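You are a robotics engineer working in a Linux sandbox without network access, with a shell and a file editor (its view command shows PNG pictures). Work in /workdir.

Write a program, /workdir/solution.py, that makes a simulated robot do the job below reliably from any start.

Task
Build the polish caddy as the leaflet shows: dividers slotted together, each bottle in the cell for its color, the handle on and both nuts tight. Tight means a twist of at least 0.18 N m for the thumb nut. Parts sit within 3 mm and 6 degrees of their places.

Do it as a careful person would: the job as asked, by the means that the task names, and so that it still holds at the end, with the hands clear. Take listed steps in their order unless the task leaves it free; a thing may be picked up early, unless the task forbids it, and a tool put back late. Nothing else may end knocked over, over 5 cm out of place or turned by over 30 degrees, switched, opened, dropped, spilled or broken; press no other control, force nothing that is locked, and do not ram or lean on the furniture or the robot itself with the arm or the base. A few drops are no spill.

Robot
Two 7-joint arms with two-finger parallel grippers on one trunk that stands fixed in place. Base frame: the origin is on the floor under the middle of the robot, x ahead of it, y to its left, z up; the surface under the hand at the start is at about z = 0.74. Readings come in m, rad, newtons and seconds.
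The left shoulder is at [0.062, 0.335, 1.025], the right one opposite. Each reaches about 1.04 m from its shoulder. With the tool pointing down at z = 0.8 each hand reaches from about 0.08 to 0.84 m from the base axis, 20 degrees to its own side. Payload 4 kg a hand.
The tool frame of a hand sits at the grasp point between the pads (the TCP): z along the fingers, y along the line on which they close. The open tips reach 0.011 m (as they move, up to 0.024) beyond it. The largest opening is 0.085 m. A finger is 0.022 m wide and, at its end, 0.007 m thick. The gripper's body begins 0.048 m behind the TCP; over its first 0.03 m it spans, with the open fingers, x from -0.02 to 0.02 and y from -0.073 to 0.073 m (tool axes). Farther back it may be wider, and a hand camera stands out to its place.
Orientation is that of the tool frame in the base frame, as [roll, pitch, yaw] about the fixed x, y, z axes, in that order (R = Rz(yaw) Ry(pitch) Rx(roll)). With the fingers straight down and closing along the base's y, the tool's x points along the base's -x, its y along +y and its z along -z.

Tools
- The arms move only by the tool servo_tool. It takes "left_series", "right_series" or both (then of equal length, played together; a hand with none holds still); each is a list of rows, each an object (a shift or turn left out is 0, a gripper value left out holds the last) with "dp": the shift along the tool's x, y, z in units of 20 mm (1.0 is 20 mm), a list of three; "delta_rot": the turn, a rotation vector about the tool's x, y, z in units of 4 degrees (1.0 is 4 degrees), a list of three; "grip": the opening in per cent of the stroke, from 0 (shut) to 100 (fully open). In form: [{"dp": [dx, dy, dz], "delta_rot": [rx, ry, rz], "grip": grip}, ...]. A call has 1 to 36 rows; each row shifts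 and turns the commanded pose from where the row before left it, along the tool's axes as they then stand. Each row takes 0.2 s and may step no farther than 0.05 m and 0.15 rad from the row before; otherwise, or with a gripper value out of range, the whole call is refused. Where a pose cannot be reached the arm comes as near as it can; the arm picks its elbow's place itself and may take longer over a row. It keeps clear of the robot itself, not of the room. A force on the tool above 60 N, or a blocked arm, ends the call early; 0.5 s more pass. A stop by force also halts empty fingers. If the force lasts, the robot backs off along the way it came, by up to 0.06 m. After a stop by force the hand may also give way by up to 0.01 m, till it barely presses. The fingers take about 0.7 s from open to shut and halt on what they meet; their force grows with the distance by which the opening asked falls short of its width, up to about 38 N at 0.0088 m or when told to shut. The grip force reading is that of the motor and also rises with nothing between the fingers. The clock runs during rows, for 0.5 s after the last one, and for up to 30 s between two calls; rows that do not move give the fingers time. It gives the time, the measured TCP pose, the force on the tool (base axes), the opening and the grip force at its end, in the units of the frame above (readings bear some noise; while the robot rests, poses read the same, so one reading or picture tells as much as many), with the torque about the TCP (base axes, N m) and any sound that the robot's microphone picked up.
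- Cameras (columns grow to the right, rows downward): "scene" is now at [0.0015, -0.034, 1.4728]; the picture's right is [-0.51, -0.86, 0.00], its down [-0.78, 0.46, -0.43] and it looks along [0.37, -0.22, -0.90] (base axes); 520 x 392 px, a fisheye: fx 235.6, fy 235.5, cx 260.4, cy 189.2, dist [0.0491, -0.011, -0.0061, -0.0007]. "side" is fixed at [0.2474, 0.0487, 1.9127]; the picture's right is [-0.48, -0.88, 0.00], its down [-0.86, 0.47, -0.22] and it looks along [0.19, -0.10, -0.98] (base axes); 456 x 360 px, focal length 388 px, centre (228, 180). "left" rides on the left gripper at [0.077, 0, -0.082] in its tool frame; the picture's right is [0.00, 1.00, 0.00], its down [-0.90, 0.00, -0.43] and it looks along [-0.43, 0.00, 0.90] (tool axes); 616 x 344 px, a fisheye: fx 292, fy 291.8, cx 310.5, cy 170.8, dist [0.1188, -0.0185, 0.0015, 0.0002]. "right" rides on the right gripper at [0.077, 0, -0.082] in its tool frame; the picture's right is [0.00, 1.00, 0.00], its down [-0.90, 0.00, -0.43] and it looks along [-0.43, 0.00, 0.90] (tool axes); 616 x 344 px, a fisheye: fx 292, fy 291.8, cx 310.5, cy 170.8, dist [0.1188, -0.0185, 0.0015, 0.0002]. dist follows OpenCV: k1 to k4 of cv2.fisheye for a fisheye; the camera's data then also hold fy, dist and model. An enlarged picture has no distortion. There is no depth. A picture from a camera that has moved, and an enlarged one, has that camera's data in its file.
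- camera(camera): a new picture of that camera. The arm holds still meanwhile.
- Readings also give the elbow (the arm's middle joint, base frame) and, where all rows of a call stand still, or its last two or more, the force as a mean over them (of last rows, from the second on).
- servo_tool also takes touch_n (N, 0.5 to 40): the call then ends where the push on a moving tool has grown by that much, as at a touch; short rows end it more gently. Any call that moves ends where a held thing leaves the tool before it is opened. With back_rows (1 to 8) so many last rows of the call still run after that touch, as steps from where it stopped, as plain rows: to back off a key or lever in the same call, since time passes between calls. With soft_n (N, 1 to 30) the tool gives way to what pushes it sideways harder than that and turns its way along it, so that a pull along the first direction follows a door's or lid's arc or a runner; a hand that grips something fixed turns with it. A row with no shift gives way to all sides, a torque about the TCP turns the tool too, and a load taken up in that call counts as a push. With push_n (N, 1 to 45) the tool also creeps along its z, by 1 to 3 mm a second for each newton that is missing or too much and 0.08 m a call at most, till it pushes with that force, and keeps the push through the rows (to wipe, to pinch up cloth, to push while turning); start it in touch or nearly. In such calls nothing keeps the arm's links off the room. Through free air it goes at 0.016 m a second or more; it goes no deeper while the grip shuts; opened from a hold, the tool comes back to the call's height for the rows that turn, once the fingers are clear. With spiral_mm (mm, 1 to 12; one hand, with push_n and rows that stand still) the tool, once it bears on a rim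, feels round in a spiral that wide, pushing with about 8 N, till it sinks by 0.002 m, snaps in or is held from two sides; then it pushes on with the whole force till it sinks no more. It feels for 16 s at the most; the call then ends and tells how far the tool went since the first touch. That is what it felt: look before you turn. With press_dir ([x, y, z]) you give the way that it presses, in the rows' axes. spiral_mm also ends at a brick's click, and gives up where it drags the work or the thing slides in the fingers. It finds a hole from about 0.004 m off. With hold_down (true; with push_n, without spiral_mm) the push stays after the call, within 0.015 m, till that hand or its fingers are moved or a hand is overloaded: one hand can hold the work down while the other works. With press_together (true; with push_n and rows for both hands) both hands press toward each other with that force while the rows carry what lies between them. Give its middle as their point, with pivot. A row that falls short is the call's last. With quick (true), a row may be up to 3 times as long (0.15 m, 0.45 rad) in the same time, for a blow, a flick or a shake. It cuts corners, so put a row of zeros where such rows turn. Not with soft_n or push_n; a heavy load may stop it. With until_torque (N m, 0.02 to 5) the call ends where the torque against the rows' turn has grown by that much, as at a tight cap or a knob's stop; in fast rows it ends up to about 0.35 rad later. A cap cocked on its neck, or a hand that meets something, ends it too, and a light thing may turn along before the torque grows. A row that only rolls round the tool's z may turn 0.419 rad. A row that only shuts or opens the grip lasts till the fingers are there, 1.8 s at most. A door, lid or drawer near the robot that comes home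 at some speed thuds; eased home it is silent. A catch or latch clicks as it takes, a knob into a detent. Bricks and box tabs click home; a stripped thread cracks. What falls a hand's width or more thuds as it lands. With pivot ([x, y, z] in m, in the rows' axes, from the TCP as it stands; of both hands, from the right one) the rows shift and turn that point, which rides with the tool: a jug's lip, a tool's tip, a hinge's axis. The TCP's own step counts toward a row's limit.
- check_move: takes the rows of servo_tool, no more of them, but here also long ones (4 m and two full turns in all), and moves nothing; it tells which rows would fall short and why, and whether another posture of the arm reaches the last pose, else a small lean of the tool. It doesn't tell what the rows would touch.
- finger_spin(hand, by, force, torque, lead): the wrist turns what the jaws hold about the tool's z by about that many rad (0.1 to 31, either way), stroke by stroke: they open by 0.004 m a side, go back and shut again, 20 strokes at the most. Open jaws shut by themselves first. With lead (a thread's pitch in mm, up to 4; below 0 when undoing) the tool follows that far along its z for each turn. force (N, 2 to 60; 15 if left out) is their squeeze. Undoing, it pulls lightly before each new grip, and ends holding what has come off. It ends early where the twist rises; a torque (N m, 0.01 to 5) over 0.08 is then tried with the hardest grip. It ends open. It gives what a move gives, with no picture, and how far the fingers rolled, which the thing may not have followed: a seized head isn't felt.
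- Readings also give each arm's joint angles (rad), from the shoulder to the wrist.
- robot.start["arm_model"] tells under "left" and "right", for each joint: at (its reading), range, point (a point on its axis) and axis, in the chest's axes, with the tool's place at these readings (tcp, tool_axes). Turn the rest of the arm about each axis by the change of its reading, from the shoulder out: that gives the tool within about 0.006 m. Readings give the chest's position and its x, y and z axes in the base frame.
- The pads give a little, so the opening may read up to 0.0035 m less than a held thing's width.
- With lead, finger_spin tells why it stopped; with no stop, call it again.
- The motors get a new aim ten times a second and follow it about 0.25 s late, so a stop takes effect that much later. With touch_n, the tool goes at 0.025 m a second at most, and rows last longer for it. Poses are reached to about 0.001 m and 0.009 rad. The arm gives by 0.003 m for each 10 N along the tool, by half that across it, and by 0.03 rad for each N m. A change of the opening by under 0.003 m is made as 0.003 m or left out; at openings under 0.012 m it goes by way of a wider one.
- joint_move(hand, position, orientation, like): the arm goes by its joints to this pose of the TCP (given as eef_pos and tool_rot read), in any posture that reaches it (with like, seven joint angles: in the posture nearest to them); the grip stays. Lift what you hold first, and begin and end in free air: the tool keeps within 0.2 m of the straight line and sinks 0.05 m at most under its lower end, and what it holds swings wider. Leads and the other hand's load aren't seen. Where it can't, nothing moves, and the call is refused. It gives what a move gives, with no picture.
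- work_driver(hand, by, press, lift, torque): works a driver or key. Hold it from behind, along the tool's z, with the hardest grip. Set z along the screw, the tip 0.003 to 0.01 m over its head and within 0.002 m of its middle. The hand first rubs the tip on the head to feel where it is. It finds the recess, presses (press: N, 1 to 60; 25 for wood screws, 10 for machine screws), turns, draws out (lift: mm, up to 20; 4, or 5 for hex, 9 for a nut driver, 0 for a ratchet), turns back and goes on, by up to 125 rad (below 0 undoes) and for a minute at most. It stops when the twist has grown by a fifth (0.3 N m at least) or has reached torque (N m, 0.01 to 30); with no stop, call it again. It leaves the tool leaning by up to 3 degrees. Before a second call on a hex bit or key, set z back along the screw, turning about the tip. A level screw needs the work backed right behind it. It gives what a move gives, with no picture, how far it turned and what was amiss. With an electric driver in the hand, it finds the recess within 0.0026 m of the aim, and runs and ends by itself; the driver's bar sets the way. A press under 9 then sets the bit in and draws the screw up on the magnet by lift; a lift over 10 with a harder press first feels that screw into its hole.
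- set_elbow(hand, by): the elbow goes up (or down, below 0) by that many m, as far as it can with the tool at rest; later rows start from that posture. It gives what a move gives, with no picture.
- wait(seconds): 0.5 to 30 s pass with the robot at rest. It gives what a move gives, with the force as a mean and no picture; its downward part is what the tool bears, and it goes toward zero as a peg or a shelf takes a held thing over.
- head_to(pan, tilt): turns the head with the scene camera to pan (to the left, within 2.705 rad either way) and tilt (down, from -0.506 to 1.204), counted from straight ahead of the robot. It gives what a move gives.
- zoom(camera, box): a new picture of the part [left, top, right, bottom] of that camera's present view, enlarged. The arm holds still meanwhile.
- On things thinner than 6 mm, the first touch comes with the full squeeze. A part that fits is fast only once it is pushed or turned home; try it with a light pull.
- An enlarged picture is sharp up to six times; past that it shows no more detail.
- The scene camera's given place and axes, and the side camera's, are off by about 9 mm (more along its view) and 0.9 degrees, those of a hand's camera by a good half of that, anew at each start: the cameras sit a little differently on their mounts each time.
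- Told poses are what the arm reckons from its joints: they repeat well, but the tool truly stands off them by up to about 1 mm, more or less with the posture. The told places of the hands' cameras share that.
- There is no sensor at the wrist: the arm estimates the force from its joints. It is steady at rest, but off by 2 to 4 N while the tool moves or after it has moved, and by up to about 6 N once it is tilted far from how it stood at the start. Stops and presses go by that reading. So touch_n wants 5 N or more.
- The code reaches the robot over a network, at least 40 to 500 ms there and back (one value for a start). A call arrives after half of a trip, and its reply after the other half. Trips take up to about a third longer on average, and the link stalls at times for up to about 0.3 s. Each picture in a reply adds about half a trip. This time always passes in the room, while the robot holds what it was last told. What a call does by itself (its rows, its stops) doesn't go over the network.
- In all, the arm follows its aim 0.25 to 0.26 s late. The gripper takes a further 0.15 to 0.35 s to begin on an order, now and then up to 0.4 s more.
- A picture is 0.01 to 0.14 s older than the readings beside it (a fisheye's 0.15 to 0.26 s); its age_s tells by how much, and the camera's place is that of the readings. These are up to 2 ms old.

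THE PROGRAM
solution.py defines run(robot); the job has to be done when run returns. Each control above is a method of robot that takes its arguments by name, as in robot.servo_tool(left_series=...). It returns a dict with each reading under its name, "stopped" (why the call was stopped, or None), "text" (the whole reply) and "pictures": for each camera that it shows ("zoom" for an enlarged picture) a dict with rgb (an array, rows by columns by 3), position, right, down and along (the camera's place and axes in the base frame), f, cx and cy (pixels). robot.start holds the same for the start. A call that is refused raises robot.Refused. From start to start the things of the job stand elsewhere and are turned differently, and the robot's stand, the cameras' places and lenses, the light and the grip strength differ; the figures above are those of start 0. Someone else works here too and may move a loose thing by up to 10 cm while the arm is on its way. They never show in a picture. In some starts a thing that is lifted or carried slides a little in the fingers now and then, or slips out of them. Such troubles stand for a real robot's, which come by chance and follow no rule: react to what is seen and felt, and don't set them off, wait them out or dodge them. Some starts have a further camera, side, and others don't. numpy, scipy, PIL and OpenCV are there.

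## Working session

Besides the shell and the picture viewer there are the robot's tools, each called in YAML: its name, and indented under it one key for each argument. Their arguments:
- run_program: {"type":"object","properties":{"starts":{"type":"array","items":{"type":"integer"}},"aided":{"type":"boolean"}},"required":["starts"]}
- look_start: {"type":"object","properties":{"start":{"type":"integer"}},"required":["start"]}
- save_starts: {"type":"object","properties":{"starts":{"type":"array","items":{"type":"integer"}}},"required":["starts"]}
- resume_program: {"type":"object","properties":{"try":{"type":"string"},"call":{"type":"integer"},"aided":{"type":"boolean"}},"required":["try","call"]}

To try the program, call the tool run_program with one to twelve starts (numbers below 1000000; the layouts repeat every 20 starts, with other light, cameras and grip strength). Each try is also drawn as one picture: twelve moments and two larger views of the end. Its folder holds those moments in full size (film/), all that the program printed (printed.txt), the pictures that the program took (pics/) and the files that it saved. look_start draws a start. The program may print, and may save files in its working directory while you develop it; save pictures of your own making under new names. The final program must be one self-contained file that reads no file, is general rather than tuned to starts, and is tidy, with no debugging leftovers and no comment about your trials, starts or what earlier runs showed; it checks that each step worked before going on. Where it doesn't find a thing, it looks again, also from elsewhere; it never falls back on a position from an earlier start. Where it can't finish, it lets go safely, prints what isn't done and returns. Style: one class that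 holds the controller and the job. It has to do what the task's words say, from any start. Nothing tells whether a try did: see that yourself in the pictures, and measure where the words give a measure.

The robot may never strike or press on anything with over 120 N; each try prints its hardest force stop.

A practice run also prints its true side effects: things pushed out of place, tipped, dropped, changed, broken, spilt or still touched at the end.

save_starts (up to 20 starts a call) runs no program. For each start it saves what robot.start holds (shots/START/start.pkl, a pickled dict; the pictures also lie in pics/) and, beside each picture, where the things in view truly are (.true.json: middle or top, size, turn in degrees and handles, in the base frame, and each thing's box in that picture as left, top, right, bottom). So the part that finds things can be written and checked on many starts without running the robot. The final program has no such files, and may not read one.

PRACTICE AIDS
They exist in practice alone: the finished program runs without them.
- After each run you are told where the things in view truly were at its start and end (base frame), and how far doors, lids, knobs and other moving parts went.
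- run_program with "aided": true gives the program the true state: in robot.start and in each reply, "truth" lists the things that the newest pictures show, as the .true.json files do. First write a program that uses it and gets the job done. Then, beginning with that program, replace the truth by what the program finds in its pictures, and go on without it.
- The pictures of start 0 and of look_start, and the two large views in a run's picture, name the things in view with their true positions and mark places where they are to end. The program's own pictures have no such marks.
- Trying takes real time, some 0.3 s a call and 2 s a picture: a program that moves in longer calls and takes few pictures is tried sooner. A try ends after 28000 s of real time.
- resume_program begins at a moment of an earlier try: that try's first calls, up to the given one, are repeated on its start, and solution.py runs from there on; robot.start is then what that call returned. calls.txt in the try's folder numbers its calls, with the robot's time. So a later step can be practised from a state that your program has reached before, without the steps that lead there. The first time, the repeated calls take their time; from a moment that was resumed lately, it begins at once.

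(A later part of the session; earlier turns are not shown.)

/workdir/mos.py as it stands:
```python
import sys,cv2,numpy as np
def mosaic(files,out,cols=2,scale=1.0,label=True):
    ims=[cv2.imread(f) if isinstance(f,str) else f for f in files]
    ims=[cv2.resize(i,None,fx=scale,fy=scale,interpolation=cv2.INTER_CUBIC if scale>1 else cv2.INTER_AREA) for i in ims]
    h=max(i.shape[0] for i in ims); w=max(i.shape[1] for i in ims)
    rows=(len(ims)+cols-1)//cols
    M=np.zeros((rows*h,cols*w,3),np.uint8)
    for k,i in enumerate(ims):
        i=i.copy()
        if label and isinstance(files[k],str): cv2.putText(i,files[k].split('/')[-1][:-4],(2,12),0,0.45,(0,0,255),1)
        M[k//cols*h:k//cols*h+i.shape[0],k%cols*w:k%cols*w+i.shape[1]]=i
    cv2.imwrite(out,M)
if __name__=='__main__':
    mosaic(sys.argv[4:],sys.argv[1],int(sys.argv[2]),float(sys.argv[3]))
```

```bash
cd /workdir && sed -n '/DONE long/,/#230 insert/p' runs/039_start70/log.txt | grep -vE "rest " | cut -c1-200 | head -90; for r in 038 039; do for d in runs/${r}_start*; do echo -n "$(basename $d): $(grep -c 'insert False' $d/log.txt)  "; done; echo; done
```

```text
DONE long divider
  [12] #128 confirm rack False 0.12/293 moved [0. 0. 0.]
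  locate rack True (532.5,157.5,-0.0,-71.0) tilt 0
PLAN #128 t226 short divider 1 at (551.4,102.7,8.0,-71.0) left g4/18 w3 lean 0 effort 4.7 
  [14] #132 confirm rack True 0.84/226 moved [ 1.15 -0.69 -0.22]
  [15] #135 confirm rack True 0.81/234 moved [-0.12 -0.09  0.05]
  #138 pick True 0.0029
  [16] #145 gauge ok base 0.86/1157 [ 0.56 -0.24 -0.02 -0.02] body 0.36/175 [ 1.41  0.75 -1.19  0.07 -0.15  0.26] rel [ 1.78 -1.   65.51  0.03  0.29 -0.38]
      lower [-0.15 -0.88  0.69  0.1  -0.29 -0.14]
      lower [ 0.43  0.29 -0.71 -0.03  0.29 -0.03]
      lower [-0.5  -0.05 -0.11 -0.03 -0.23  0.38]
  [17] #152 gauge FAIL base 0.78/1116 [-0.22 -0.04  0.02  0.04] body 0.30/200 [-0.79  0.   -0.69 -0.03  0.01  0.16] rel [-0.35 -0.16 32.82  0.05  0.06 -0.3 ]
  #152 insert False height 32.9
  [18] #157 gauge ok base 0.85/1176 [0.   0.35 0.   0.09] body 0.36/172 [-0.08  0.06 -0.1  -0.08 -0.02 -0.04] rel [-0.69  0.18 63.85 -0.01  0.07 -0.31]
      lower [-0.14 -0.07  0.13 -0.   -0.18 -0.09]
      lower [-0.15 -0.27 -0.07 -0.06  0.1  -0.09]
      lower [-0.23  0.13 -0.47 -0.12  0.33 -0.09]
  [19] #164 gauge ok base 0.79/1118 [ 0.03 -0.44  0.   -0.12] body 0.31/194 [-1.38  0.04 -0.69 -0.08 -0.13  0.06] rel [-1.5  -0.36 34.24 -0.19 -0.2   0.16]
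      lower [-0.16  0.42  0.53 -0.07 -0.43  0.36]
      lower [ 0.63  0.17 -0.27  0.39  0.31 -0.16]
      lower [ 0.19 -0.5  -0.07 -0.19 -0.32 -0.28]
      lower [-0.65  0.55  0.02 -0.13  0.2   0.3 ]
      lower [ 1.12 -0.06  0.04  0.33  0.08 -0.16]
      lower [-0.92 -0.74  0.13 -0.13  0.08  0.3 ]
      lower [-0.04  0.71  0.03 -0.13 -0.43 -0.16]
      lower [-0.14 -0.99 -0.27 -0.13  0.08 -0.16]
      lower [ 0.35  0.39 -0.17  0.27 -0.03  0.36]
      lower [ 0.83 -0.35 -4.77 -0.42  0.14 -0.05]
  [20] #178 gauge ok base 0.80/1082 [ 0.05 -0.14  0.02 -0.01] body 0.35/194 [-1.33 -0.12  0.77  0.11 -1.68  0.06] rel [-1.33  0.25 23.12 -0.32  1.41 -0.01]
  #178 insert False height 23.1
  [21] #183 gauge ok base 0.85/1160 [ 0.22  0.04 -0.    0.01] body 0.37/171 [-0.76 -0.05 -0.08 -0.13 -0.53 -0.04] rel [-3.68  0.35 58.66 -0.35  1.94 -0.04]
      lower [-0.01 -0.18 -0.6  -0.04 -0.22 -0.02]
      lower [-0.01  0.32  0.1   0.48 -0.1   0.03]
      lower [ 0.39  0.2  -0.08 -0.11  0.41 -0.02]
  [22] #190 gauge ok base 0.79/1069 [-0.4   0.17  0.04  0.01] body 0.35/207 [ 0.73  0.01 -0.73 -0.11 -0.02  0.14] rel [ 1.71 -0.75 33.74 -0.22 -0.39 -0.14]
      lower [-0.05 -0.38  0.41 -0.14 -0.24 -0.39]
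      lower [ 0.05  0.82 -0.2  -0.16 -0.13  0.13]
      lower [-0.61 -0.05 -0.12  0.35  0.39  0.24]
      lower [ 0.63 -0.92  0.24 -0.26 -0.24 -0.39]
      lower [-0.37  0.54 -0.11  0.35 -0.12  0.3 ]
      lower [-0.51  0.05  0.18 -0.2   0.27 -0.22]
      lower [ 1.21 -0.05 -0.34 -0.15 -0.13 -0.22]
      lower [-0.32 -0.16  0.09  0.35 -0.01  0.3 ]
      lower [-0.53 -0.35 -0.02 -0.17 -0.13  0.3 ]
     #200 t301 left z79.8 hd-3 w2.9 F[-0.6, 1.6, 0.2] T[-0.09, -0.21, -0.13] stopped in row 2 (left hand): the force on the tool changed by as much as was asked; the commanded pose now lies on the row
      lower [ 0.46  1.09 -4.68 -0.2  -0.01 -0.22]
  [23] #204 gauge ok base 0.81/1065 [ 0.39 -0.06  0.02  0.04] body 0.38/194 [-1.84  0.01  0.7   0.38 -0.14  0.1 ] rel [-0.92 -0.54 24.1   0.16  0.15  0.08]
  #204 insert False height 24.2
  [24] #209 gauge ok base 0.85/1149 [-0.53  0.3  -0.    0.04] body 0.44/161 [-0.73  0.01 -0.37 -0.07 -0.55 -0.03] rel [-2.74 -0.23 63.91  0.09  0.7   0.07]
      lower [-0.48  0.2   0.56 -0.02  0.27 -0.06]
      lower [-0.17 -0.62 -0.32 -0.02 -0.3  -0.06]
      lower [ 0.56  0.64  0.42 -0.02  0.27 -0.06]
  [25] #216 gauge ok base 0.82/1062 [ 0.45 -0.4   0.   -0.01] body 0.43/179 [-1.81  0.   -0.86  0.01  0.13  0.04] rel [-1.   -0.37 33.35  0.01 -0.29  0.04]
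      lower [ 0.13  0.07 -0.98 -0.02 -0.22  0.48]
      lower [-0.63 -0.19 -0.02  0.    0.41  0.02]
      lower [ 0.36 -0.04  0.23  0.01 -0.16 -0.04]
      lower [ 0.55 -0.06  0.44  0.06 -0.05 -0.04]
      lower [-0.4  -0.   -0.41  0.13 -0.16 -0.04]
      lower [ 0.42 -0.35  0.73  0.01  0.24 -0.04]
      lower [-0.57  0.91 -0.22  0.01 -0.22 -0.04]
      lower [ 0.16 -0.03  0.32  0.01 -0.11 -0.04]
      lower [-0.73 -0.58 -0.53  0.06  0.29 -0.04]
     #226 t321 left z80.1 hd-3 w2.9 F[-0.2, 0.6, 1.1] T[0.11, -0.1, 0.03] stopped in row 2 (left hand): the force on the tool changed by as much as was asked; the commanded pose now lies on the row's 
      lower [ 0.36 -0.02 -5.38  0.07  0.12  0.08]
  [26] #230 gauge ok base 0.83/1091 [-0.1  -0.01  0.03 -0.01] body 0.38/185 [-0.76 -0.08  0.81  0.18 -0.56  0.05] rel [-0.92 -0.31 24.38  0.22  0.44 -0.1 ]
  #230 insert False height 24.4
038_start62: 14  038_start63: 2  038_start64: 5  038_start65: 4  038_start66: 0  038_start67: 2  038_start68: 0  038_start69: 0  038_start70: 4  038_start71: 0  
039_start62: 0  039_start63: 1  039_start64: 1  039_start65: 0  039_start66: 3  039_start67: 2  039_start68: 0  039_start69: 0  039_start70: 22  039_start71: 2  
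```

```bash
cd /workdir && python3 mos.py /tmp/m.jpg 1 0.9 runs/039_start70/016_gauge*.jpg runs/039_start70/019_gauge*.jpg; grep -E "PLAN|insert|gauge|INJECT" runs/038_start62/log.txt | grep -B3 "insert False" | cut -c1-180 | head -50
```

```text
  [40] #368 gauge ok base 0.72/1130 [ 0.56 -0.02 -0.03  0.2 ] body 0.50/234 [-0.59 -0.08  0.18 -0.06  0.98  0.12] rel [-0.28  0.68 64.19 -0.37 -0.75 -0.01]
  [41] #375 gauge ok base 0.77/913 [-0.03  0.29  0.07 -0.11] body 0.45/222 [-0.22  0.1  -1.02 -0.29 -1.1  -0.05] rel [-0.97  0.06 33.58 -0.25  0.92  0.27]
  [42] #384 gauge ok base 0.78/832 [ 0.1   0.11  0.02 -0.1 ] body 0.54/211 [-1.69  0.07 -0.06  0.1   1.74 -0.05] rel [-0.6   0.58 23.49  0.01 -1.9  -0.11]
  #384 insert False height 23.5
  [43] #389 gauge ok base 0.76/982 [-0.38 -0.05  0.02  0.16] body 0.41/240 [ 1.34 -0.08  0.98 -0.11  0.96  0.06] rel [ 0.65 -0.84 61.19 -0.04 -2.16 -0.21]
  [44] #396 gauge ok base 0.77/919 [ 0.22 -0.03  0.06 -0.09] body 0.46/222 [ 0.22  0.01 -0.98 -0.17 -1.25 -0.  ] rel [-1.14 -0.45 33.95 -0.21  1.25  0.41]
  [45] #409 gauge ok base 0.76/831 [ 0.29 -0.24  0.02  0.  ] body 0.52/203 [-0.81  0.06  0.01 -0.09  1.24 -0.  ] rel [-0.73 -0.14 23.58 -0.3  -1.58  0.11]
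  #409 insert False height 23.6
  [46] #414 gauge ok base 0.77/994 [-0.28  0.19  0.01  0.1 ] body 0.47/219 [ 1.15 -0.06 -0.06  0.2   0.    0.01] rel [ 0.35 -0.24 64.31 -0.1  -1.52 -0.  ]
  [47] #421 gauge ok base 0.76/917 [ 0.21  0.09  0.08 -0.13] body 0.43/227 [ 0.05 -0.01 -0.12 -0.07 -0.09  0.01] rel [ 0.4   0.22 32.95 -0.11  0.04  0.46]
  [48] #436 gauge ok base 0.77/834 [ 0.04 -0.11  0.02  0.01] body 0.50/206 [-1.41  0.05  0.01 -0.13  0.82  0.  ] rel [-0.49 -0.14 23.9  -0.24 -0.99 -0.12]
  #436 insert False height 23.9
  [49] #441 gauge ok base 0.76/1007 [-0.25  0.08  0.01  0.05] body 0.45/227 [ 0.68 -0.05  0.24  0.22  0.4  -0.  ] rel [-0.19 -0.17 64.03  0.09 -0.98 -0.19]
  [50] #448 gauge ok base 0.73/1067 [0.1  0.02 0.05 0.07] body 0.46/219 [-0.73 -0.01 -0.31 -0.11 -0.56  0.01] rel [-0.79 -0.55 32.96 -0.01  0.65 -0.14]
  [51] #459 gauge ok base 0.71/995 [-0.2   0.16  0.02  0.  ] body 0.49/198 [-0.74  0.02  0.13 -0.14  1.07  0.02] rel [-0.61 -0.43 23.65 -0.16 -1.21  0.24]
  #459 insert False height 23.7
  [52] #464 gauge ok base 0.77/1020 [ 0.31 -0.09  0.04 -0.01] body 0.44/226 [ 1.48 -0.05  0.35  0.24  0.42  0.  ] rel [ 1.2  -0.35 64.32  0.08 -1.63  0.22]
  [53] #471 gauge ok base 0.75/1073 [-0.38 -0.11  0.05 -0.03] body 0.44/238 [ 1.41  0.03 -0.65 -0.24 -0.38  0.02] rel [ 1.91 -0.51 32.8  -0.55  0.46 -0.4 ]
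  [54] #486 gauge ok base 0.72/995 [ 0.2  -0.2   0.02 -0.  ] body 0.52/213 [-0.39  0.08 -0.02 -0.06  1.03 -0.09] rel [-0.63  0.59 23.95  0.02 -1.24  0.09]
  #486 insert False height 24.0
  [55] #491 gauge ok base 0.77/1039 [-0.15  0.14  0.05 -0.02] body 0.44/233 [ 0.31  0.02  0.67  0.13  0.62 -0.07] rel [ 0.07  0.18 64.51  0.15 -1.47  0.16]
  [56] #498 gauge ok base 0.73/1070 [ 0.05  0.13  0.08 -0.01] body 0.42/225 [ 0.2  -0.03 -0.73  0.   -0.63  0.03] rel [-1.04  0.31 34.    0.11  0.35 -0.42]
  [57] #511 gauge ok base 0.72/1040 [ 0.2  -0.11  0.05  0.  ] body 0.49/201 [-0.5  -0.01  0.12  0.04  1.55  0.03] rel [-0.73  0.12 23.91 -0.1  -1.6  -0.17]
  #511 insert False height 24.0
  [58] #516 gauge ok base 0.77/1046 [-0.3   0.11  0.02  0.  ] body 0.47/238 [ 1.18 -0.    0.47 -0.05  0.78 -0.  ] rel [ 0.77 -0.8  64.43 -0.15 -2.35 -0.17]
  [59] #523 gauge ok base 0.76/946 [0.15 0.17 0.02 0.04] body 0.43/246 [ 1.76  0.04 -1.06 -0.15 -0.75  0.01] rel [ 2.62 -0.72 33.   -0.35  1.08  0.04]
  [60] #538 gauge ok base 0.74/1036 [ 0.19 -0.34  0.04  0.02] body 0.50/214 [ 1.86  0.02  0.18 -0.09  1.73  0.05] rel [ 4.26  0.72 22.7  -0.04 -2.44  0.08]
  #538 insert False height 22.7
--
  [62] #552 gauge ok base 0.78/1023 [ 0.12  0.19 -0.01  0.07] body 0.80/264 [ 4.45 -0.07 -0.96  0.54  0.21 -0.09] rel [ 4.65  0.91 63.89  0.61 -0.21 -0.14]
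  [63] #559 gauge ok base 0.78/902 [-0.19  0.06  0.08  0.01] body 0.75/238 [-0.09 -0.03 -0.01 -0.   -0.26  0.02] rel [-0.08  0.13 32.42  0.32 -0.03  0.16]
  [64] #573 gauge ok base 0.72/1077 [-0.24 -0.21  0.12  0.02] body 0.78/211 [-0.03 -0.16  0.24  0.21  0.01  0.07] rel [ 0.19  0.65 20.19  0.42  0.05  0.06]
  #575 insert False height 4.5
  [65] #580 gauge ok base 0.79/1024 [0.48 0.17 0.06 0.05] body 0.83/277 [-0.15  0.1   0.38  0.04  0.65 -0.11] rel [ 0.63  0.32 63.77  0.   -0.45  0.07]
  [66] #587 gauge ok base 0.78/905 [-0.11 -0.09  0.05 -0.07] body 0.75/234 [ 0.13  0.03 -0.61 -0.07 -0.5  -0.02] rel [-1.09 -0.08 32.92 -0.02  0.51  0.16]
  [67] #595 gauge ok base 0.72/1078 [ 0.32 -0.02  0.11  0.  ] body 0.76/203 [-0.05  0.03  0.09 -0.03 -0.07  0.03] rel [-0.48  0.32 20.09 -0.03 -0.03  0.14]
  #597 insert False height 4.5
  [68] #602 gauge ok base 0.78/997 [ 0.03 -0.04  0.02  0.06] body 0.83/231 [ 0.01  0.02  0.2   0.13  0.22 -0.06] rel [-1.09 -0.87 64.    0.09 -0.21  0.11]
  [69] #609 gauge ok base 0.77/907 [-0.14 -0.08  0.07 -0.05] body 0.78/242 [ 0.05 -0.07 -0.25 -0.12 -0.25 -0.01] rel [-0.05  0.74 33.06 -0.03  0.02  0.19]
  [70] #623 gauge ok base 0.74/1074 [-0.16  0.09  0.1  -0.02] body 0.71/164 [-0.02 -0.01  0.09  0.06 -0.15 -0.04] rel [ 0.63 -0.19 19.3  -0.13 -0.13 -0.12]
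  #625 insert False height 4.4
  [71] #630 gauge ok base 0.79/1008 [0.57 0.1  0.02 0.07] body 0.84/256 [-0.21  0.04  0.5   0.17  0.81 -0.01] rel [ 0.23 -0.64 63.48  0.08 -0.79 -0.1 ]
  [72] #637 gauge ok base 0.77/913 [ 0.42  0.01  0.08 -0.06] body 0.77/238 [ 0.23  0.05 -0.56 -0.27 -0.72  0.04] rel [-0.79 -0.01 33.3  -0.18  0.76  0.48]
  [73] #651 gauge ok base 0.72/1079 [-0.3  -0.44  0.11  0.05] body 0.76/210 [ 0.04 -0.03  0.07  0.09 -0.07 -0.01] rel [ 0.21 -0.08 19.89  0.15 -0.15 -0.01]
  #654 insert False height 4.3
  [74] #659 gauge ok base 0.78/1008 [0.49 0.44 0.03 0.05] body 0.83/266 [-0.19  0.03  0.87  0.06  0.98  0.02] rel [-0.43 -0.73 63.31  0.02 -0.82 -0.06]
  [75] #666 gauge ok base 0.74/1059 [-0.18 -0.08  0.05  0.04] body 0.75/241 [ 0.2  -0.02 -0.98 -0.05 -0.89  0.03] rel [-0.1   0.38 32.92  0.04  1.09 -0.08]
  [76] #680 gauge ok base 0.73/1071 [-0.1   0.08  0.13 -0.01] body 0.73/163 [ 0.   -0.04  0.13  0.09 -0.2   0.03] rel [-0.42  0.17 19.32  0.13  0.35 -0.05]
  #682 insert False height 4.6
  [77] #687 gauge ok base 0.78/1005 [-0.11 -0.2   0.05 -0.04] body 0.82/256 [-0.12  0.04  0.24 -0.13  0.57 -0.03] rel [ 0.03  0.76 64.14 -0.08 -0.58 -0.07]
```

View /tmp/m.jpg

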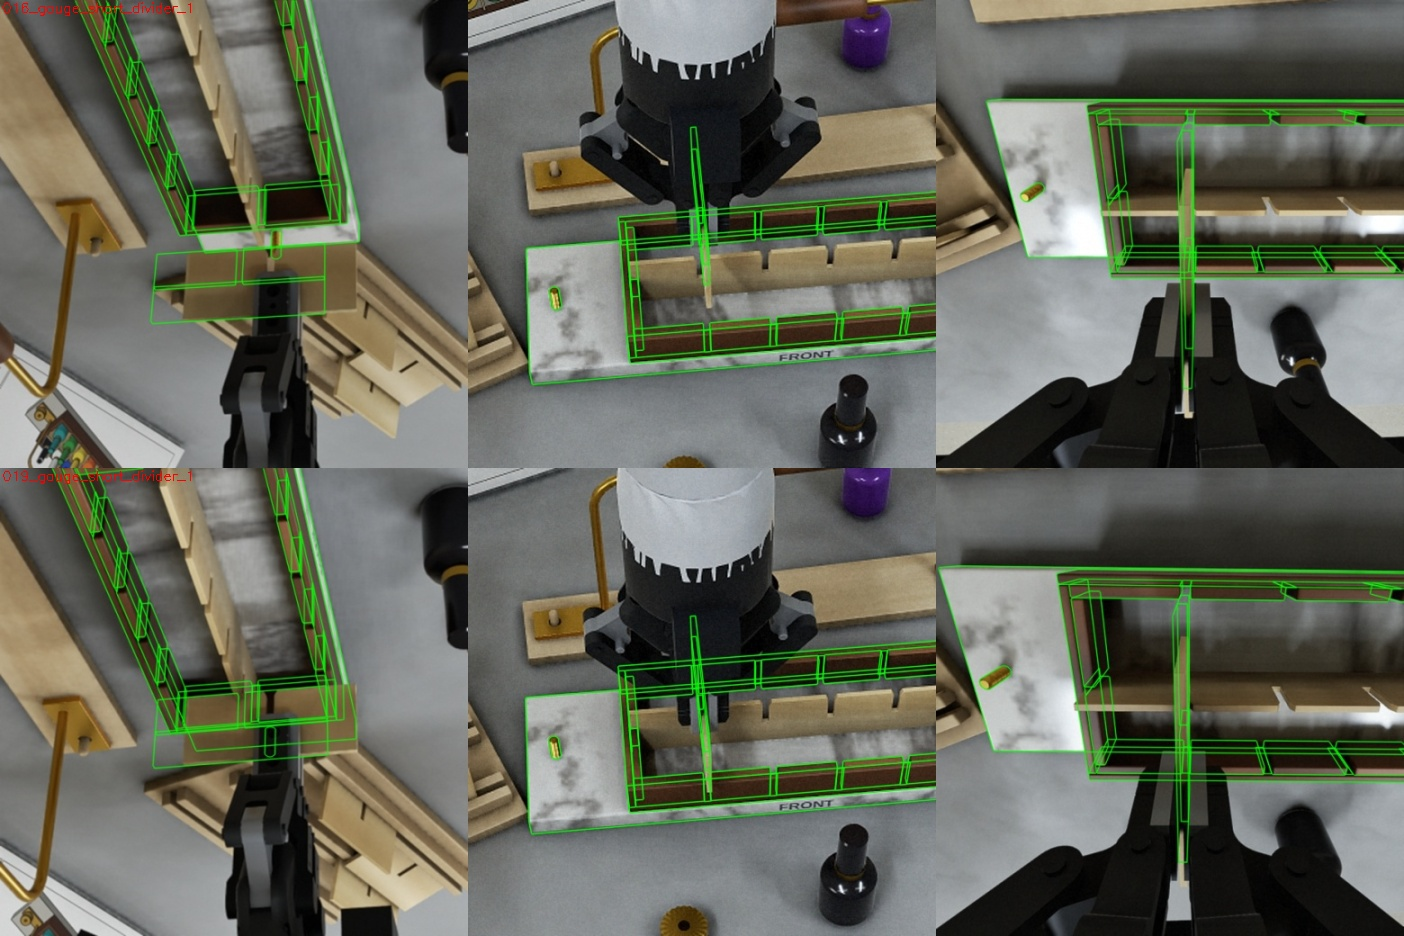

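```bash
cd /workdir && python3 mos.py /tmp/m.jpg 1 0.9 runs/038_start62/041_gauge*.jpg runs/038_start62/064_gauge*.jpg; sed -n '/#538 insert/,/#597 insert/p' runs/038_start62/log.txt | grep -vE "rest " | cut -c1-170 | tail -42 | head -24; grep -E "PLAN.*divider|DONE.*divider" runs/038_start62/log.txt | tail -8; for d in runs/03[0489]_start*; do awk -v d=$d '/^PLAN/{p=$4" "$5} /insert False/{h=$NF; k=(h<8?"low":(h<28?"rim":"high")); c[p" "k]++} END{s=""; for(x in c) s=s x":"c[x]"; "; if(s) print d, s}' $d/log.txt; done
```

```text
  #538 insert False height 22.7
PLAN #546 t821 short divider 3 at (398.8,-527.7,333.1,-102.4) right g4/18 w3 lean 20 effort 3.2 
  [62] #552 gauge ok base 0.78/1023 [ 0.12  0.19 -0.01  0.07] body 0.80/264 [ 4.45 -0.07 -0.96  0.54  0.21 -0.09] rel [ 4.65  0.91 63.89  0.61 -0.21 -0.14]
      lower [-0.35  0.25  0.16  0.16  0.16  0.05]
      lower [-0.07 -0.19 -0.28 -0.34 -0.25 -0.23]
      lower [-0.26  0.26  0.76  0.18  0.15 -0.24]
  [63] #559 gauge ok base 0.78/902 [-0.19  0.06  0.08  0.01] body 0.75/238 [-0.09 -0.03 -0.01 -0.   -0.26  0.02] rel [-0.08  0.13 32.42  0.32 -0.03  0.16]
      lower [-0.02  0.34 -0.92 -0.26  0.03  0.36]
      lower [ 0.01 -0.65  0.09 -0.05 -0.09 -0.21]
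      lower [ 0.01  0.76  0.29  0.24 -0.08  0.25]
      lower [ 0.27 -0.49 -0.35 -0.27  0.03 -0.09]
      lower [-0.08  0.97  0.2   0.17 -0.09 -0.21]
      lower [-0.18 -0.82  0.32 -0.26 -0.09  0.36]
      lower [ 0.62  0.48 -0.21  0.17 -0.09 -0.21]
      lower [-0.51 -0.59 -0.03  0.18  0.37 -0.21]
      lower [ 0.09  0.55  0.28 -0.2  -0.2   0.36]
      lower [ 0.14 -0.48 -0.53  0.29 -0.09 -0.21]
  [64] #573 gauge ok base 0.72/1077 [-0.24 -0.21  0.12  0.02] body 0.78/211 [-0.03 -0.16  0.24  0.21  0.01  0.07] rel [ 0.19  0.65 20.19  0.42  0.05  0.06]
     #574 t848 right z60.2 hd-7 w2.7 F[0.8, 0.9, 0.1] T[-0.19, 0.26, 0.1] stopped in row 6 (right hand): the force on the tool changed by as much as was asked; the comman
     #575 t849 right z60.2 hd-7 w2.7 F[-0.3, 1.0, -0.5] T[-0.15, 0.1, 0.06] stopped in row 2 (right hand): the force on the tool changed by as much as was asked; the comm
      lower [-0.89  0.04 -9.18 -0.03  0.35 -0.01]
  #575 insert False height 4.5
  [65] #580 gauge ok base 0.79/1024 [0.48 0.17 0.06 0.05] body 0.83/277 [-0.15  0.1   0.38  0.04  0.65 -0.11] rel [ 0.63  0.32 63.77  0.   -0.45  0.07]
      lower [ 0.07  0.19  0.2  -0.02 -0.   -0.07]
DONE short divider 2
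PLAN #350 t661 short divider 3 at (357.5,114.2,8.0,-90.4) right g4/18 w3 lean 0 effort 4.6 
PLAN #546 t821 short divider 3 at (398.8,-527.7,333.1,-102.4) right g4/18 w3 lean 20 effort 3.2 
PLAN #742 t974 short divider 3 at (399.3,-532.5,330.6,-101.8) right g4/18 w3 lean 20 effort 202.3 stop (653.2,-267.7,24.6,78.2) tilt 20 1s
PLAN #760 t1001 short divider 3 at (652.2,-274.0,0.0,-102.0) right g4/18 w3 lean 0 effort 4.7 
DONE short divider 3
PLAN #816 t1091 short divider 4 at (358.4,230.2,8.0,-90.4) right g4/18 w3 lean 0 effort 4.7 
DONE short divider 4
runs/030_start101 short divider low:1; short divider rim:7; 
runs/030_start103 long divider rim:1; 
runs/030_start106 nut 1 rim:1; short divider rim:2; nut 2 rim:3; 
runs/030_start108 short divider high:1; long divider rim:1; nut 2 high:1; short divider rim:1; nut 2 rim:3; long divider high:1; 
runs/034_start52 long divider rim:1; 
runs/034_start53 short divider rim:14; 
runs/034_start57 short divider rim:14; 
runs/034_start58 short divider rim:14; 
runs/034_start60 long divider rim:1; 
runs/038_start62 short divider low:5; short divider rim:9; 
runs/038_start63 short divider rim:2; 
runs/038_start64 nut 1 rim:4; short divider rim:1; 
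runs/038_start65 nut 1 rim:3; short divider rim:1; 
runs/038_start67 nut 1 rim:2; 
runs/038_start70 short divider high:1; short divider rim:3; 
runs/039_start63 long divider low:1; 
runs/039_start64 short divider rim:1; 
runs/039_start66 nut 1 rim:3; 
runs/039_start67 long divider rim:1; short divider rim:1; 
runs/039_start70 short divider high:1; short divider low:3; short divider rim:18; 
runs/039_start71 yellow bottle high:1; short divider rim:1; 
```

View /tmp/m.jpg

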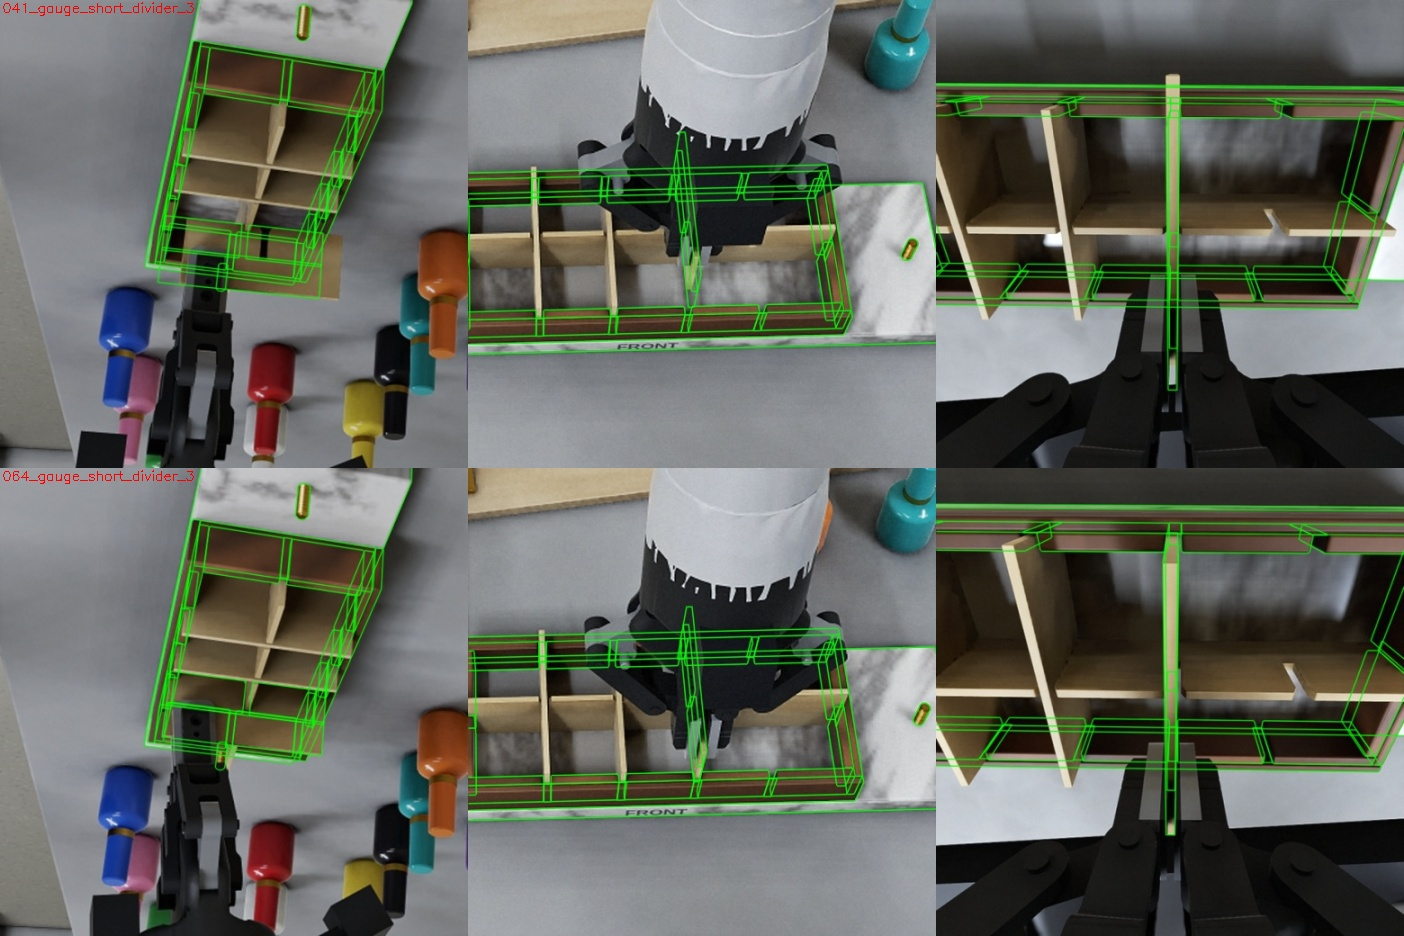

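```bash
cd /workdir && ls && cat mk.sh && wc -l src/*.py && df -h . | tail -1
```

```text
cover.py
data
dd.py
dd2.py
dev.py
e1.py
e10.py
e2.py
e3.py
e4.py
e5.py
e6.py
e7.py
e8.py
e9.py
endpics.py
ev.py
fall.py
final_037.py
fl.py
fl2.py
gb.py
gb1.py
gb2.py
geo.py
hb.py
he0.npy
he0b.npy
ld.py
lg.sh
lg2.sh
lib0.py
log.txt
mem.py
mk.sh
mos.py
off.py
old025.py
pics
pv.py
resume_cfg.py
rp.py
rp1.py
rp2.py
runs
shape.py
shots
show.py
show2.py
solution.py
src
src_017
src_022
src_025
src_026
src_027
src_029
src_030
src_030b
src_034
src_035
src_037
src_038
src_old1
start0
sub.py
t1.py
t10.py
t11.py
t2.py
t3.py
t4.py
t5.py
t6.py
t7.py
t8.py
t9.py
u1.py
u10.py
u11.py
u12.py
u13.py
u14.py
u15.py
u16.py
u17.py
u18.py
u19.py
u2.py
u20.py
u21.py
u22.py
u23.py
u24.py
u25.py
u26.py
u27.py
u28.py
u29.py
u3.py
u30.py
u31.py
u32.py
u4.py
u5.py
u6.py
u7.py
u8.py
u9.py
unused.py
v
x1.py
x5.py
x6.py
x7.py
x8.py
x9.py
x_nut.py
x_tq.py
x_tq2.py
#!/bin/bash
cd /workdir; export LC_ALL=C
if [ "$1" = final ]; then cat src/[a-z]*_*.py > solution.py; else cat src/[a-y]*_*.py dev.py $1 > solution.py; fi
python3 -m pyflakes solution.py 2>/dev/null; python3 -c "import solution"; wc -l solution.py
  237 src/a_head.py
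  173 src/b_parts.py
  193 src/c_move.py
  174 src/d_fit.py
  164 src/e_find.py
  145 src/ee_fallen.py
  136 src/f_survey.py
  159 src/g_plan.py
  314 src/h_job.py
    4 src/z_run.py
 1699 total
/dev/vda        252G   55G   27G  68% /
```

```bash
cd /workdir && cat src/h_job.py
```

```text
    # ---- Carrying parts ----

    def feels(self, hand, way):
        """Tells whether the fingers stand as far apart as they should in this grasp."""
        return abs(self.state[hand + "_width"] - way.width) < min(0.5 * way.width, 3.5 * MM)

    def backed(self, tool, distance):
        """A tool pose drawn back from a part: up along the pads, or straight back while the other hand holds it."""
        way = -tool[:3, 2] if self.held else (0, 0, 1) - tool[2, 1] * tool[:3, 1]
        return pose(distance * way / np.linalg.norm(way)) @ tool

    def withdraw(self, hand):
        """Opens the fingers a little and draws them clear."""
        self.held.pop(hand, None)
        self.grip(hand, self.state[hand + "_width"] + SNUG + MM)
        self.move(hand, self.within_reach(hand, self.backed(self.tool(hand), 0.06)), 0.012)

    def lower(self, hand, goal):
        """Goes to a pose until something is felt; gives the height that is left."""
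        for _ in range(3):
            before, load = self.tool(hand)[:3, 3], hand in self.held
            way = (goal[:3, 3] - before) / max(np.linalg.norm(goal[:3, 3] - before), 1e-9)
            if (self.move(hand, goal, 0.005, touch_n=7) or (self.tool(hand)[:3, 3] - before) @ way < 1.5 * MM
                    or load != (hand in self.held)):
                break
        return self.tool(hand)[2, 3] - goal[2, 3]

    def watch(self, hand, part, *frames):
        """Pictures of a part, where it is and in these poses, from all three cameras; this hand's sets the frame."""
        points = np.vstack([place(frame, corners(part.pieces)) for frame in (part.pose, *frames)])
        views = [self.look(name, points, 0.07) for name in self.mounts if name != hand]
        views.append(self.look(hand, points, 0.045))
        views[-1].play, views[-1].weight = play(0.05, 0.01), 2
        return views

    def sees(self, hand, part, reach):
        """Looks at a part from the hand that comes for it and notes its pose anew; tells whether it is there."""
        for holder, grip in list(self.held.items()):
            views, pads, body = self.watch(hand, part), self.tool(holder) @ pose((0, 0, 0.013)), Record(match=0)
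            for sag in sorted(range(-40, 41, 8), key=abs):  # its weight may have turned it between the pads
                if body.match < 0.7:
                    start = about(pads[:3, 3], sag * DEG * pads[:3, 1]) @ part.pose
                    body = max(self.poise(views, part, start, reach), body, key=lambda body: body.match)
            if body.match > 0.4:
                part.pose, grip.hold = body.pose, np.linalg.inv(self.tool(holder)) @ body.pose
                grip.grasp = Record(width=grip.grasp.width, pose=np.linalg.inv(grip.hold), toll=0, press=0)
            return body.match > 0.4
        carrier = part.on or part
        view = self.portrait(hand, carrier, 0.03)
        view.play = play(0.5, 0.05)
        return self.confirm([view], carrier, reach, 0.35) or self.confirm(self.watch(hand, part), carrier, reach, 0.35)

    def approach(self, part, plan):
        """Brings the open fingers round a part, looking at it on the way down; tells whether they got there."""
        def tool(distance):
            return self.backed(part.pose @ plan.turn @ plan.grasp.pose, distance)

        hand, planned = plan.hand, part.pose
        self.grip(hand, plan.grasp.width + part.slack)
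        if not self.travel(hand, tool(0.08)):
            return False
        for distance, reach in ((0.04, 10 * MM), (0, 4 * MM)):
            seen = part.name in self.things and self.sees(hand, part, reach)
            if not seen or np.abs(part.pose - planned)[:3, 3].max() > 0.012:
                self.balked.append(tool(0))
                return False
            if self.lower(hand, tool(distance)) > 2 * MM:
                self.move(hand, self.backed(self.tool(hand), 0.05))
                self.balked.append(tool(0))
                self.doubt(part)
                return False
        return True

    def doubt(self, part):
        """Has a part that lies loose searched for anew."""
        if not (self.held or part.threaded):
            self.forget(part)

    def pick(self, part, plan):
        """Takes a part, from where it lies or from the other hand, and lifts it; tells whether the hand has it."""
        hand = plan.hand
        if not self.approach(part, plan):
            return False
        if plan.grasp.press:  # for a shallow pinch the fingertips slide over what the part lies on
            self.move(hand, self.backed(self.tool(hand), -plan.grasp.press))
        self.grip(hand, 0)
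        if not self.feels(hand, plan.grasp):
            self.balked.append(self.tool(hand))
            self.doubt(part)
            self.withdraw(hand)
            return False
        holders, part.on = list(self.held), None
        self.held[hand] = Record(part=part, grasp=plan.grasp, hold=np.linalg.inv(plan.grasp.pose), rounds=0)
        self.note(part, self.tool(hand) @ self.held[hand].hold)
        for holder in holders:
            self.withdraw(holder)
            self.rest(holder)
        self.move(hand, lifted(self.tool(hand), 0.03), 0.006)
        return hand in self.held

    def pass_on(self, part, plan):
        """Takes the held part to its stop: on the table, where it is let go, or in the air for the other hand."""
        hand, partner = plan.hand, plan.put.partner
        tool = plan.put.stop @ np.linalg.inv(self.held[hand].hold)
        if not (self.travel(hand, lifted(tool, 0.03)) and self.held):
            return
        if partner:
            part.slack = SNUG
            self.pick(part, partner)
            self.rest(partner.hand)
        elif self.lower(hand, lifted(tool, -0.05)) > 4 * MM:
            self.withdraw(hand)
            self.forget(part)
        else:
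            self.balked.append(tool)

    def shove(self, part):
        """Pushes a part that cannot be grasped where it lies to where it has more room."""
        if stroke := self.plan_stroke(part):
            hand, start, end = stroke.hand, stroke.path[0], stroke.path[-1]
            self.grip(hand, 0)
            if self.travel(hand, lifted(start, 0.05)) and self.lower(hand, start) < 2 * MM:
                self.lower(hand, end)
                self.move(hand, pose(-3 * MM * stroke.way) @ self.tool(hand))
            self.move(hand, lifted(self.tool(hand), 0.05))
            part.shoves += 1

    # ---- Putting parts in their places ----

    def gauge(self, hand, part, reach):
        """Fits a part and the base to new pictures; gives the base's pose as this hand sees it."""
        views = self.watch(hand, part, self.base.pose @ part.goal)
        base = Record(pieces=self.base.pieces, pose=self.base.pose, play=play((5, 5, 0.1), (0.05, 0.05, 2)))
        pivot = self.tool(hand) @ pose((0, 0, 0.013)) if hand in self.held else part.pose
        offset, give = np.linalg.inv(pivot) @ part.pose, part.give if hand in self.held else play((2, 2, 4), 2)
        body = Record(pieces=moved(part.pieces, offset), pose=pivot, play=give)
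        self.fit(views, [base, body], [thing for thing in self.others(part) if thing is not self.base],
                 np.geomspace(reach, 0.8 * MM, 5))
        if base.match < 0.4 or body.match < 0.3 or body.seen < 15:
            return None
        self.note(self.base, flat(base.pose))
        part.pose = body.pose @ offset
        if hand in self.held:
            self.held[hand].hold = np.linalg.inv(self.tool(hand)) @ part.pose
        return base.pose

    def insert(self, hand, part, goal, aim):
        """Lines the held part up over its goal on the base and lets it down; tells whether it went in."""
        def tool(height):
            return lifted(base @ goal, height) @ np.linalg.inv(grip.hold) @ pose(aim)

        def ease(height, slack):
            """Down in short steps, each of which takes out what the last one missed."""
            for step in (5 * MM,) + (2.5 * MM, 0) * 4:
                if self.lower(hand, tool(height + step)) > 1.5 * MM or hand not in self.held:
                    return False
                if np.abs(between(tool(height), self.tool(hand))[:2]).max() < slack and not step:
                    break
            return True

        grip = self.held[hand]
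        for height, reach, slack in ((0.009, 12 * MM, np.inf), (0.0015, 3 * MM, 0.5 * part.clearance)):
            base = self.gauge(hand, part, reach)
            if base is None or hand not in self.held or not ease(part.depth + height, slack):
                return False
        if part.kind == "divider":  # one that catches with an end turns in the fingers, which is not felt
            self.lower(hand, tool(part.depth - 4 * MM))
            if (base := self.gauge(hand, part, 6 * MM)) is None or hand not in self.held:
                return False
            if place(part.pose - base @ goal, corners(part.pieces))[:, 2].max() > part.depth - 1.5 * MM:
                return False
        height = part.landing - 5 * MM + self.lower(hand, tool(part.landing - 5 * MM))
        if part.kind == "nut" and height > part.depth - 2 * MM:  # the stud's tip tells how high it is in the fingers
            grip.hold = np.linalg.inv(self.tool(hand)) @ lifted(part.pose, part.depth - height)
        return hand in self.held and height < part.landing + 4 * MM

    def seat(self, part, plan):
        """Takes the held part to its place on the base; tells whether it got there."""
        hand, goal = plan.hand, part.goal @ plan.put.turn
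        self.held[hand].rounds += 1
        for aim in AIMS:
            hover = lifted(self.base.pose @ goal, part.depth + 0.04) @ np.linalg.inv(self.held[hand].hold)
            if np.linalg.norm((hover - self.tool(hand))[:2, 3]) > 0.02:
                there = self.travel(hand, hover)
            else:
                there = self.move(hand, lifted(self.tool(hand), hover[2, 3] - self.tool(hand)[2, 3]), 0.01)
            if there and hand in self.held and self.insert(hand, part, goal, np.r_[aim, 0] * part.clearance):
                del self.held[hand]
                self.attach(part, self.base, lifted(part.goal, part.landing))
                part.threaded, part.slack = part.kind == "nut", SNUG
            if not (there and hand in self.held):
                break
        return part.on is self.base

    def sits(self, hand, part):
        """Looks whether a part is in its place, and notes where it is."""
        base = self.gauge(hand, part, 5 * MM)
        if base is None:
            self.doubt(part)
            return False
        offset = np.linalg.inv(base) @ part.pose
        self.attach(part, self.base, part.offset if part.threaded else offset)
        miss = between(part.goal, offset)
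        return np.hypot(*miss[:2]) < 3.5 * MM and miss[2] < 3 * MM and offset[2, 2] > np.cos(3 * DEG)

    # ---- Tightening a nut ----

    def screw(self, part, plan):
        """Runs the nut between the fingers down its stud stroke by stroke; tells whether it ends tight.

        When the nut stops, the pads ride up on its knurl, which shows in their opening. The twist
        is then read against the arm's reading with the fingers open.
        """
        def nut(turn=0.0):
            return self.base.pose @ part.offset @ plan.put.turn @ pose(turn=(0, 0, turn))

        def arc(start, end):
            turns = np.linspace(start, end, int(abs(end - start) / 0.135) + 2)
            return [lifted(nut(turn) @ hold, lead * (turn - first)) for turn in turns]

        def stroke(ends):
            """Gives the angle at which it ended, and the twist if the pads rode up."""
            widths, torques = [self.grip(hand, 0)], []
            for start, end in zip([first, *ends], ends):
                origin, *path = arc(start, end)
                if not (self.feels(hand, plan.grasp) and self.follow(hand, path, origin=origin)):
                    return None, None
                widths.append(self.state[hand + "_width"])
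                torques.append(self.state[hand + "_ft_torque"][2])
                if stuck := len(ends) > 1 and widths[-1] - min(widths) > 0.45 * MM:
                    break
            self.grip(hand, loose)
            return end, max(torques) - self.state[hand + "_ft_torque"][2] if stuck else None

        def room(way):
            turns = way * np.arange(0, 61, 5) * DEG
            free = takewhile(lambda turn: self.effort(hand, nut(turn) @ plan.grasp.pose, maps, loose) < np.inf, turns)
            return way * max([20 * DEG, *np.abs(list(free))])

        hand, maps = plan.hand, self.terrain(part, MARGINS[1:2])
        lead, loose, twists = THREAD / (2 * np.pi), plan.grasp.width + SNUG, []
        hold, first, last = np.linalg.inv(nut()) @ self.tool(hand), room(1), room(-1)
        for count in range(int((part.landing + 3 * MM) / lead / min(first - last, 60 * DEG))):
            height = (part.offset - part.goal)[2, 3]
            near = height < 1.6 * MM
            if not self.follow(hand, arc(wrap(attitude(self.tool(hand))[0] - attitude(nut() @ hold)[0]), first)[1:]):
                return False
            end, twist = stroke(np.arange(first, max(last, first - 60 * DEG), -5 * DEG) - 5 * DEG if near else [last])
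            if end is None:
                return False
            hold = plan.grasp.pose
            self.attach(part, self.base, lifted(part.goal, max(height - lead * (first - end), 0)))
            if (near or count % 5 == 0) and not self.confirm(self.watch(hand, part), self.base, 12 * MM, 0.35):
                return False
            twists += [] if twist is None else [twist]
            if len(twists) >= 2 and max(twists) > TIGHT:
                return True
        return False

    # ---- The job ----

    def advance(self, part, plan):
        """Takes a part one leg further; tells whether it is then in its place, with the fingers still round it."""
        if plan.effort == np.inf:
            if not (self.held or part.threaded):
                self.shove(part)
            self.doubt(part)
        elif part.threaded:  # lifting it would lift the base
            plan.turn = plan.put.turn
            return self.approach(part, plan)
        elif plan.hand in self.held or self.pick(part, plan):
            if plan.put.stop is None:
                return self.seat(part, plan)
            self.pass_on(part, plan)
        return False

    def install(self, part):
        self.balked = []
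        for attempt in range(12):
            views = self.refresh(part)
            if attempt == 0:  # what to compare with, should a part fall
                self.before = views
                for other in self.parts:
                    other.former = other.pose
            plan = self.plan(part, aside=any(grip.rounds >= 2 for grip in self.held.values()))
            if self.advance(part, plan):
                fast = part.threaded and self.screw(part, plan) or part.kind != "nut"
                self.withdraw(plan.hand)
                part.done = self.sits(plan.hand, part) and fast
            if part.done:
                return
        raise RuntimeError(f"the {part.name} does not go into its place")

    def clear_away(self):
        """Puts down what is still held and takes the hands away."""
        for part in self.parts * 3:
            if any(grip.part is part for grip in self.held.values()):
                self.advance(part, self.plan(part, aside=True))
        for hand in HANDS:
            self.rest(hand)

    def build(self):
        try:
            try:
                self.survey()
                for part in self.parts:
                    self.install(part)
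            finally:
                self.clear_away()
        except Exception as trouble:
            print(f"Stopped: {trouble}.")
        left = [part.name for part in self.parts if not part.done]
        print(f"Not done: {', '.join(left)}." if left else "The caddy is built.")
```

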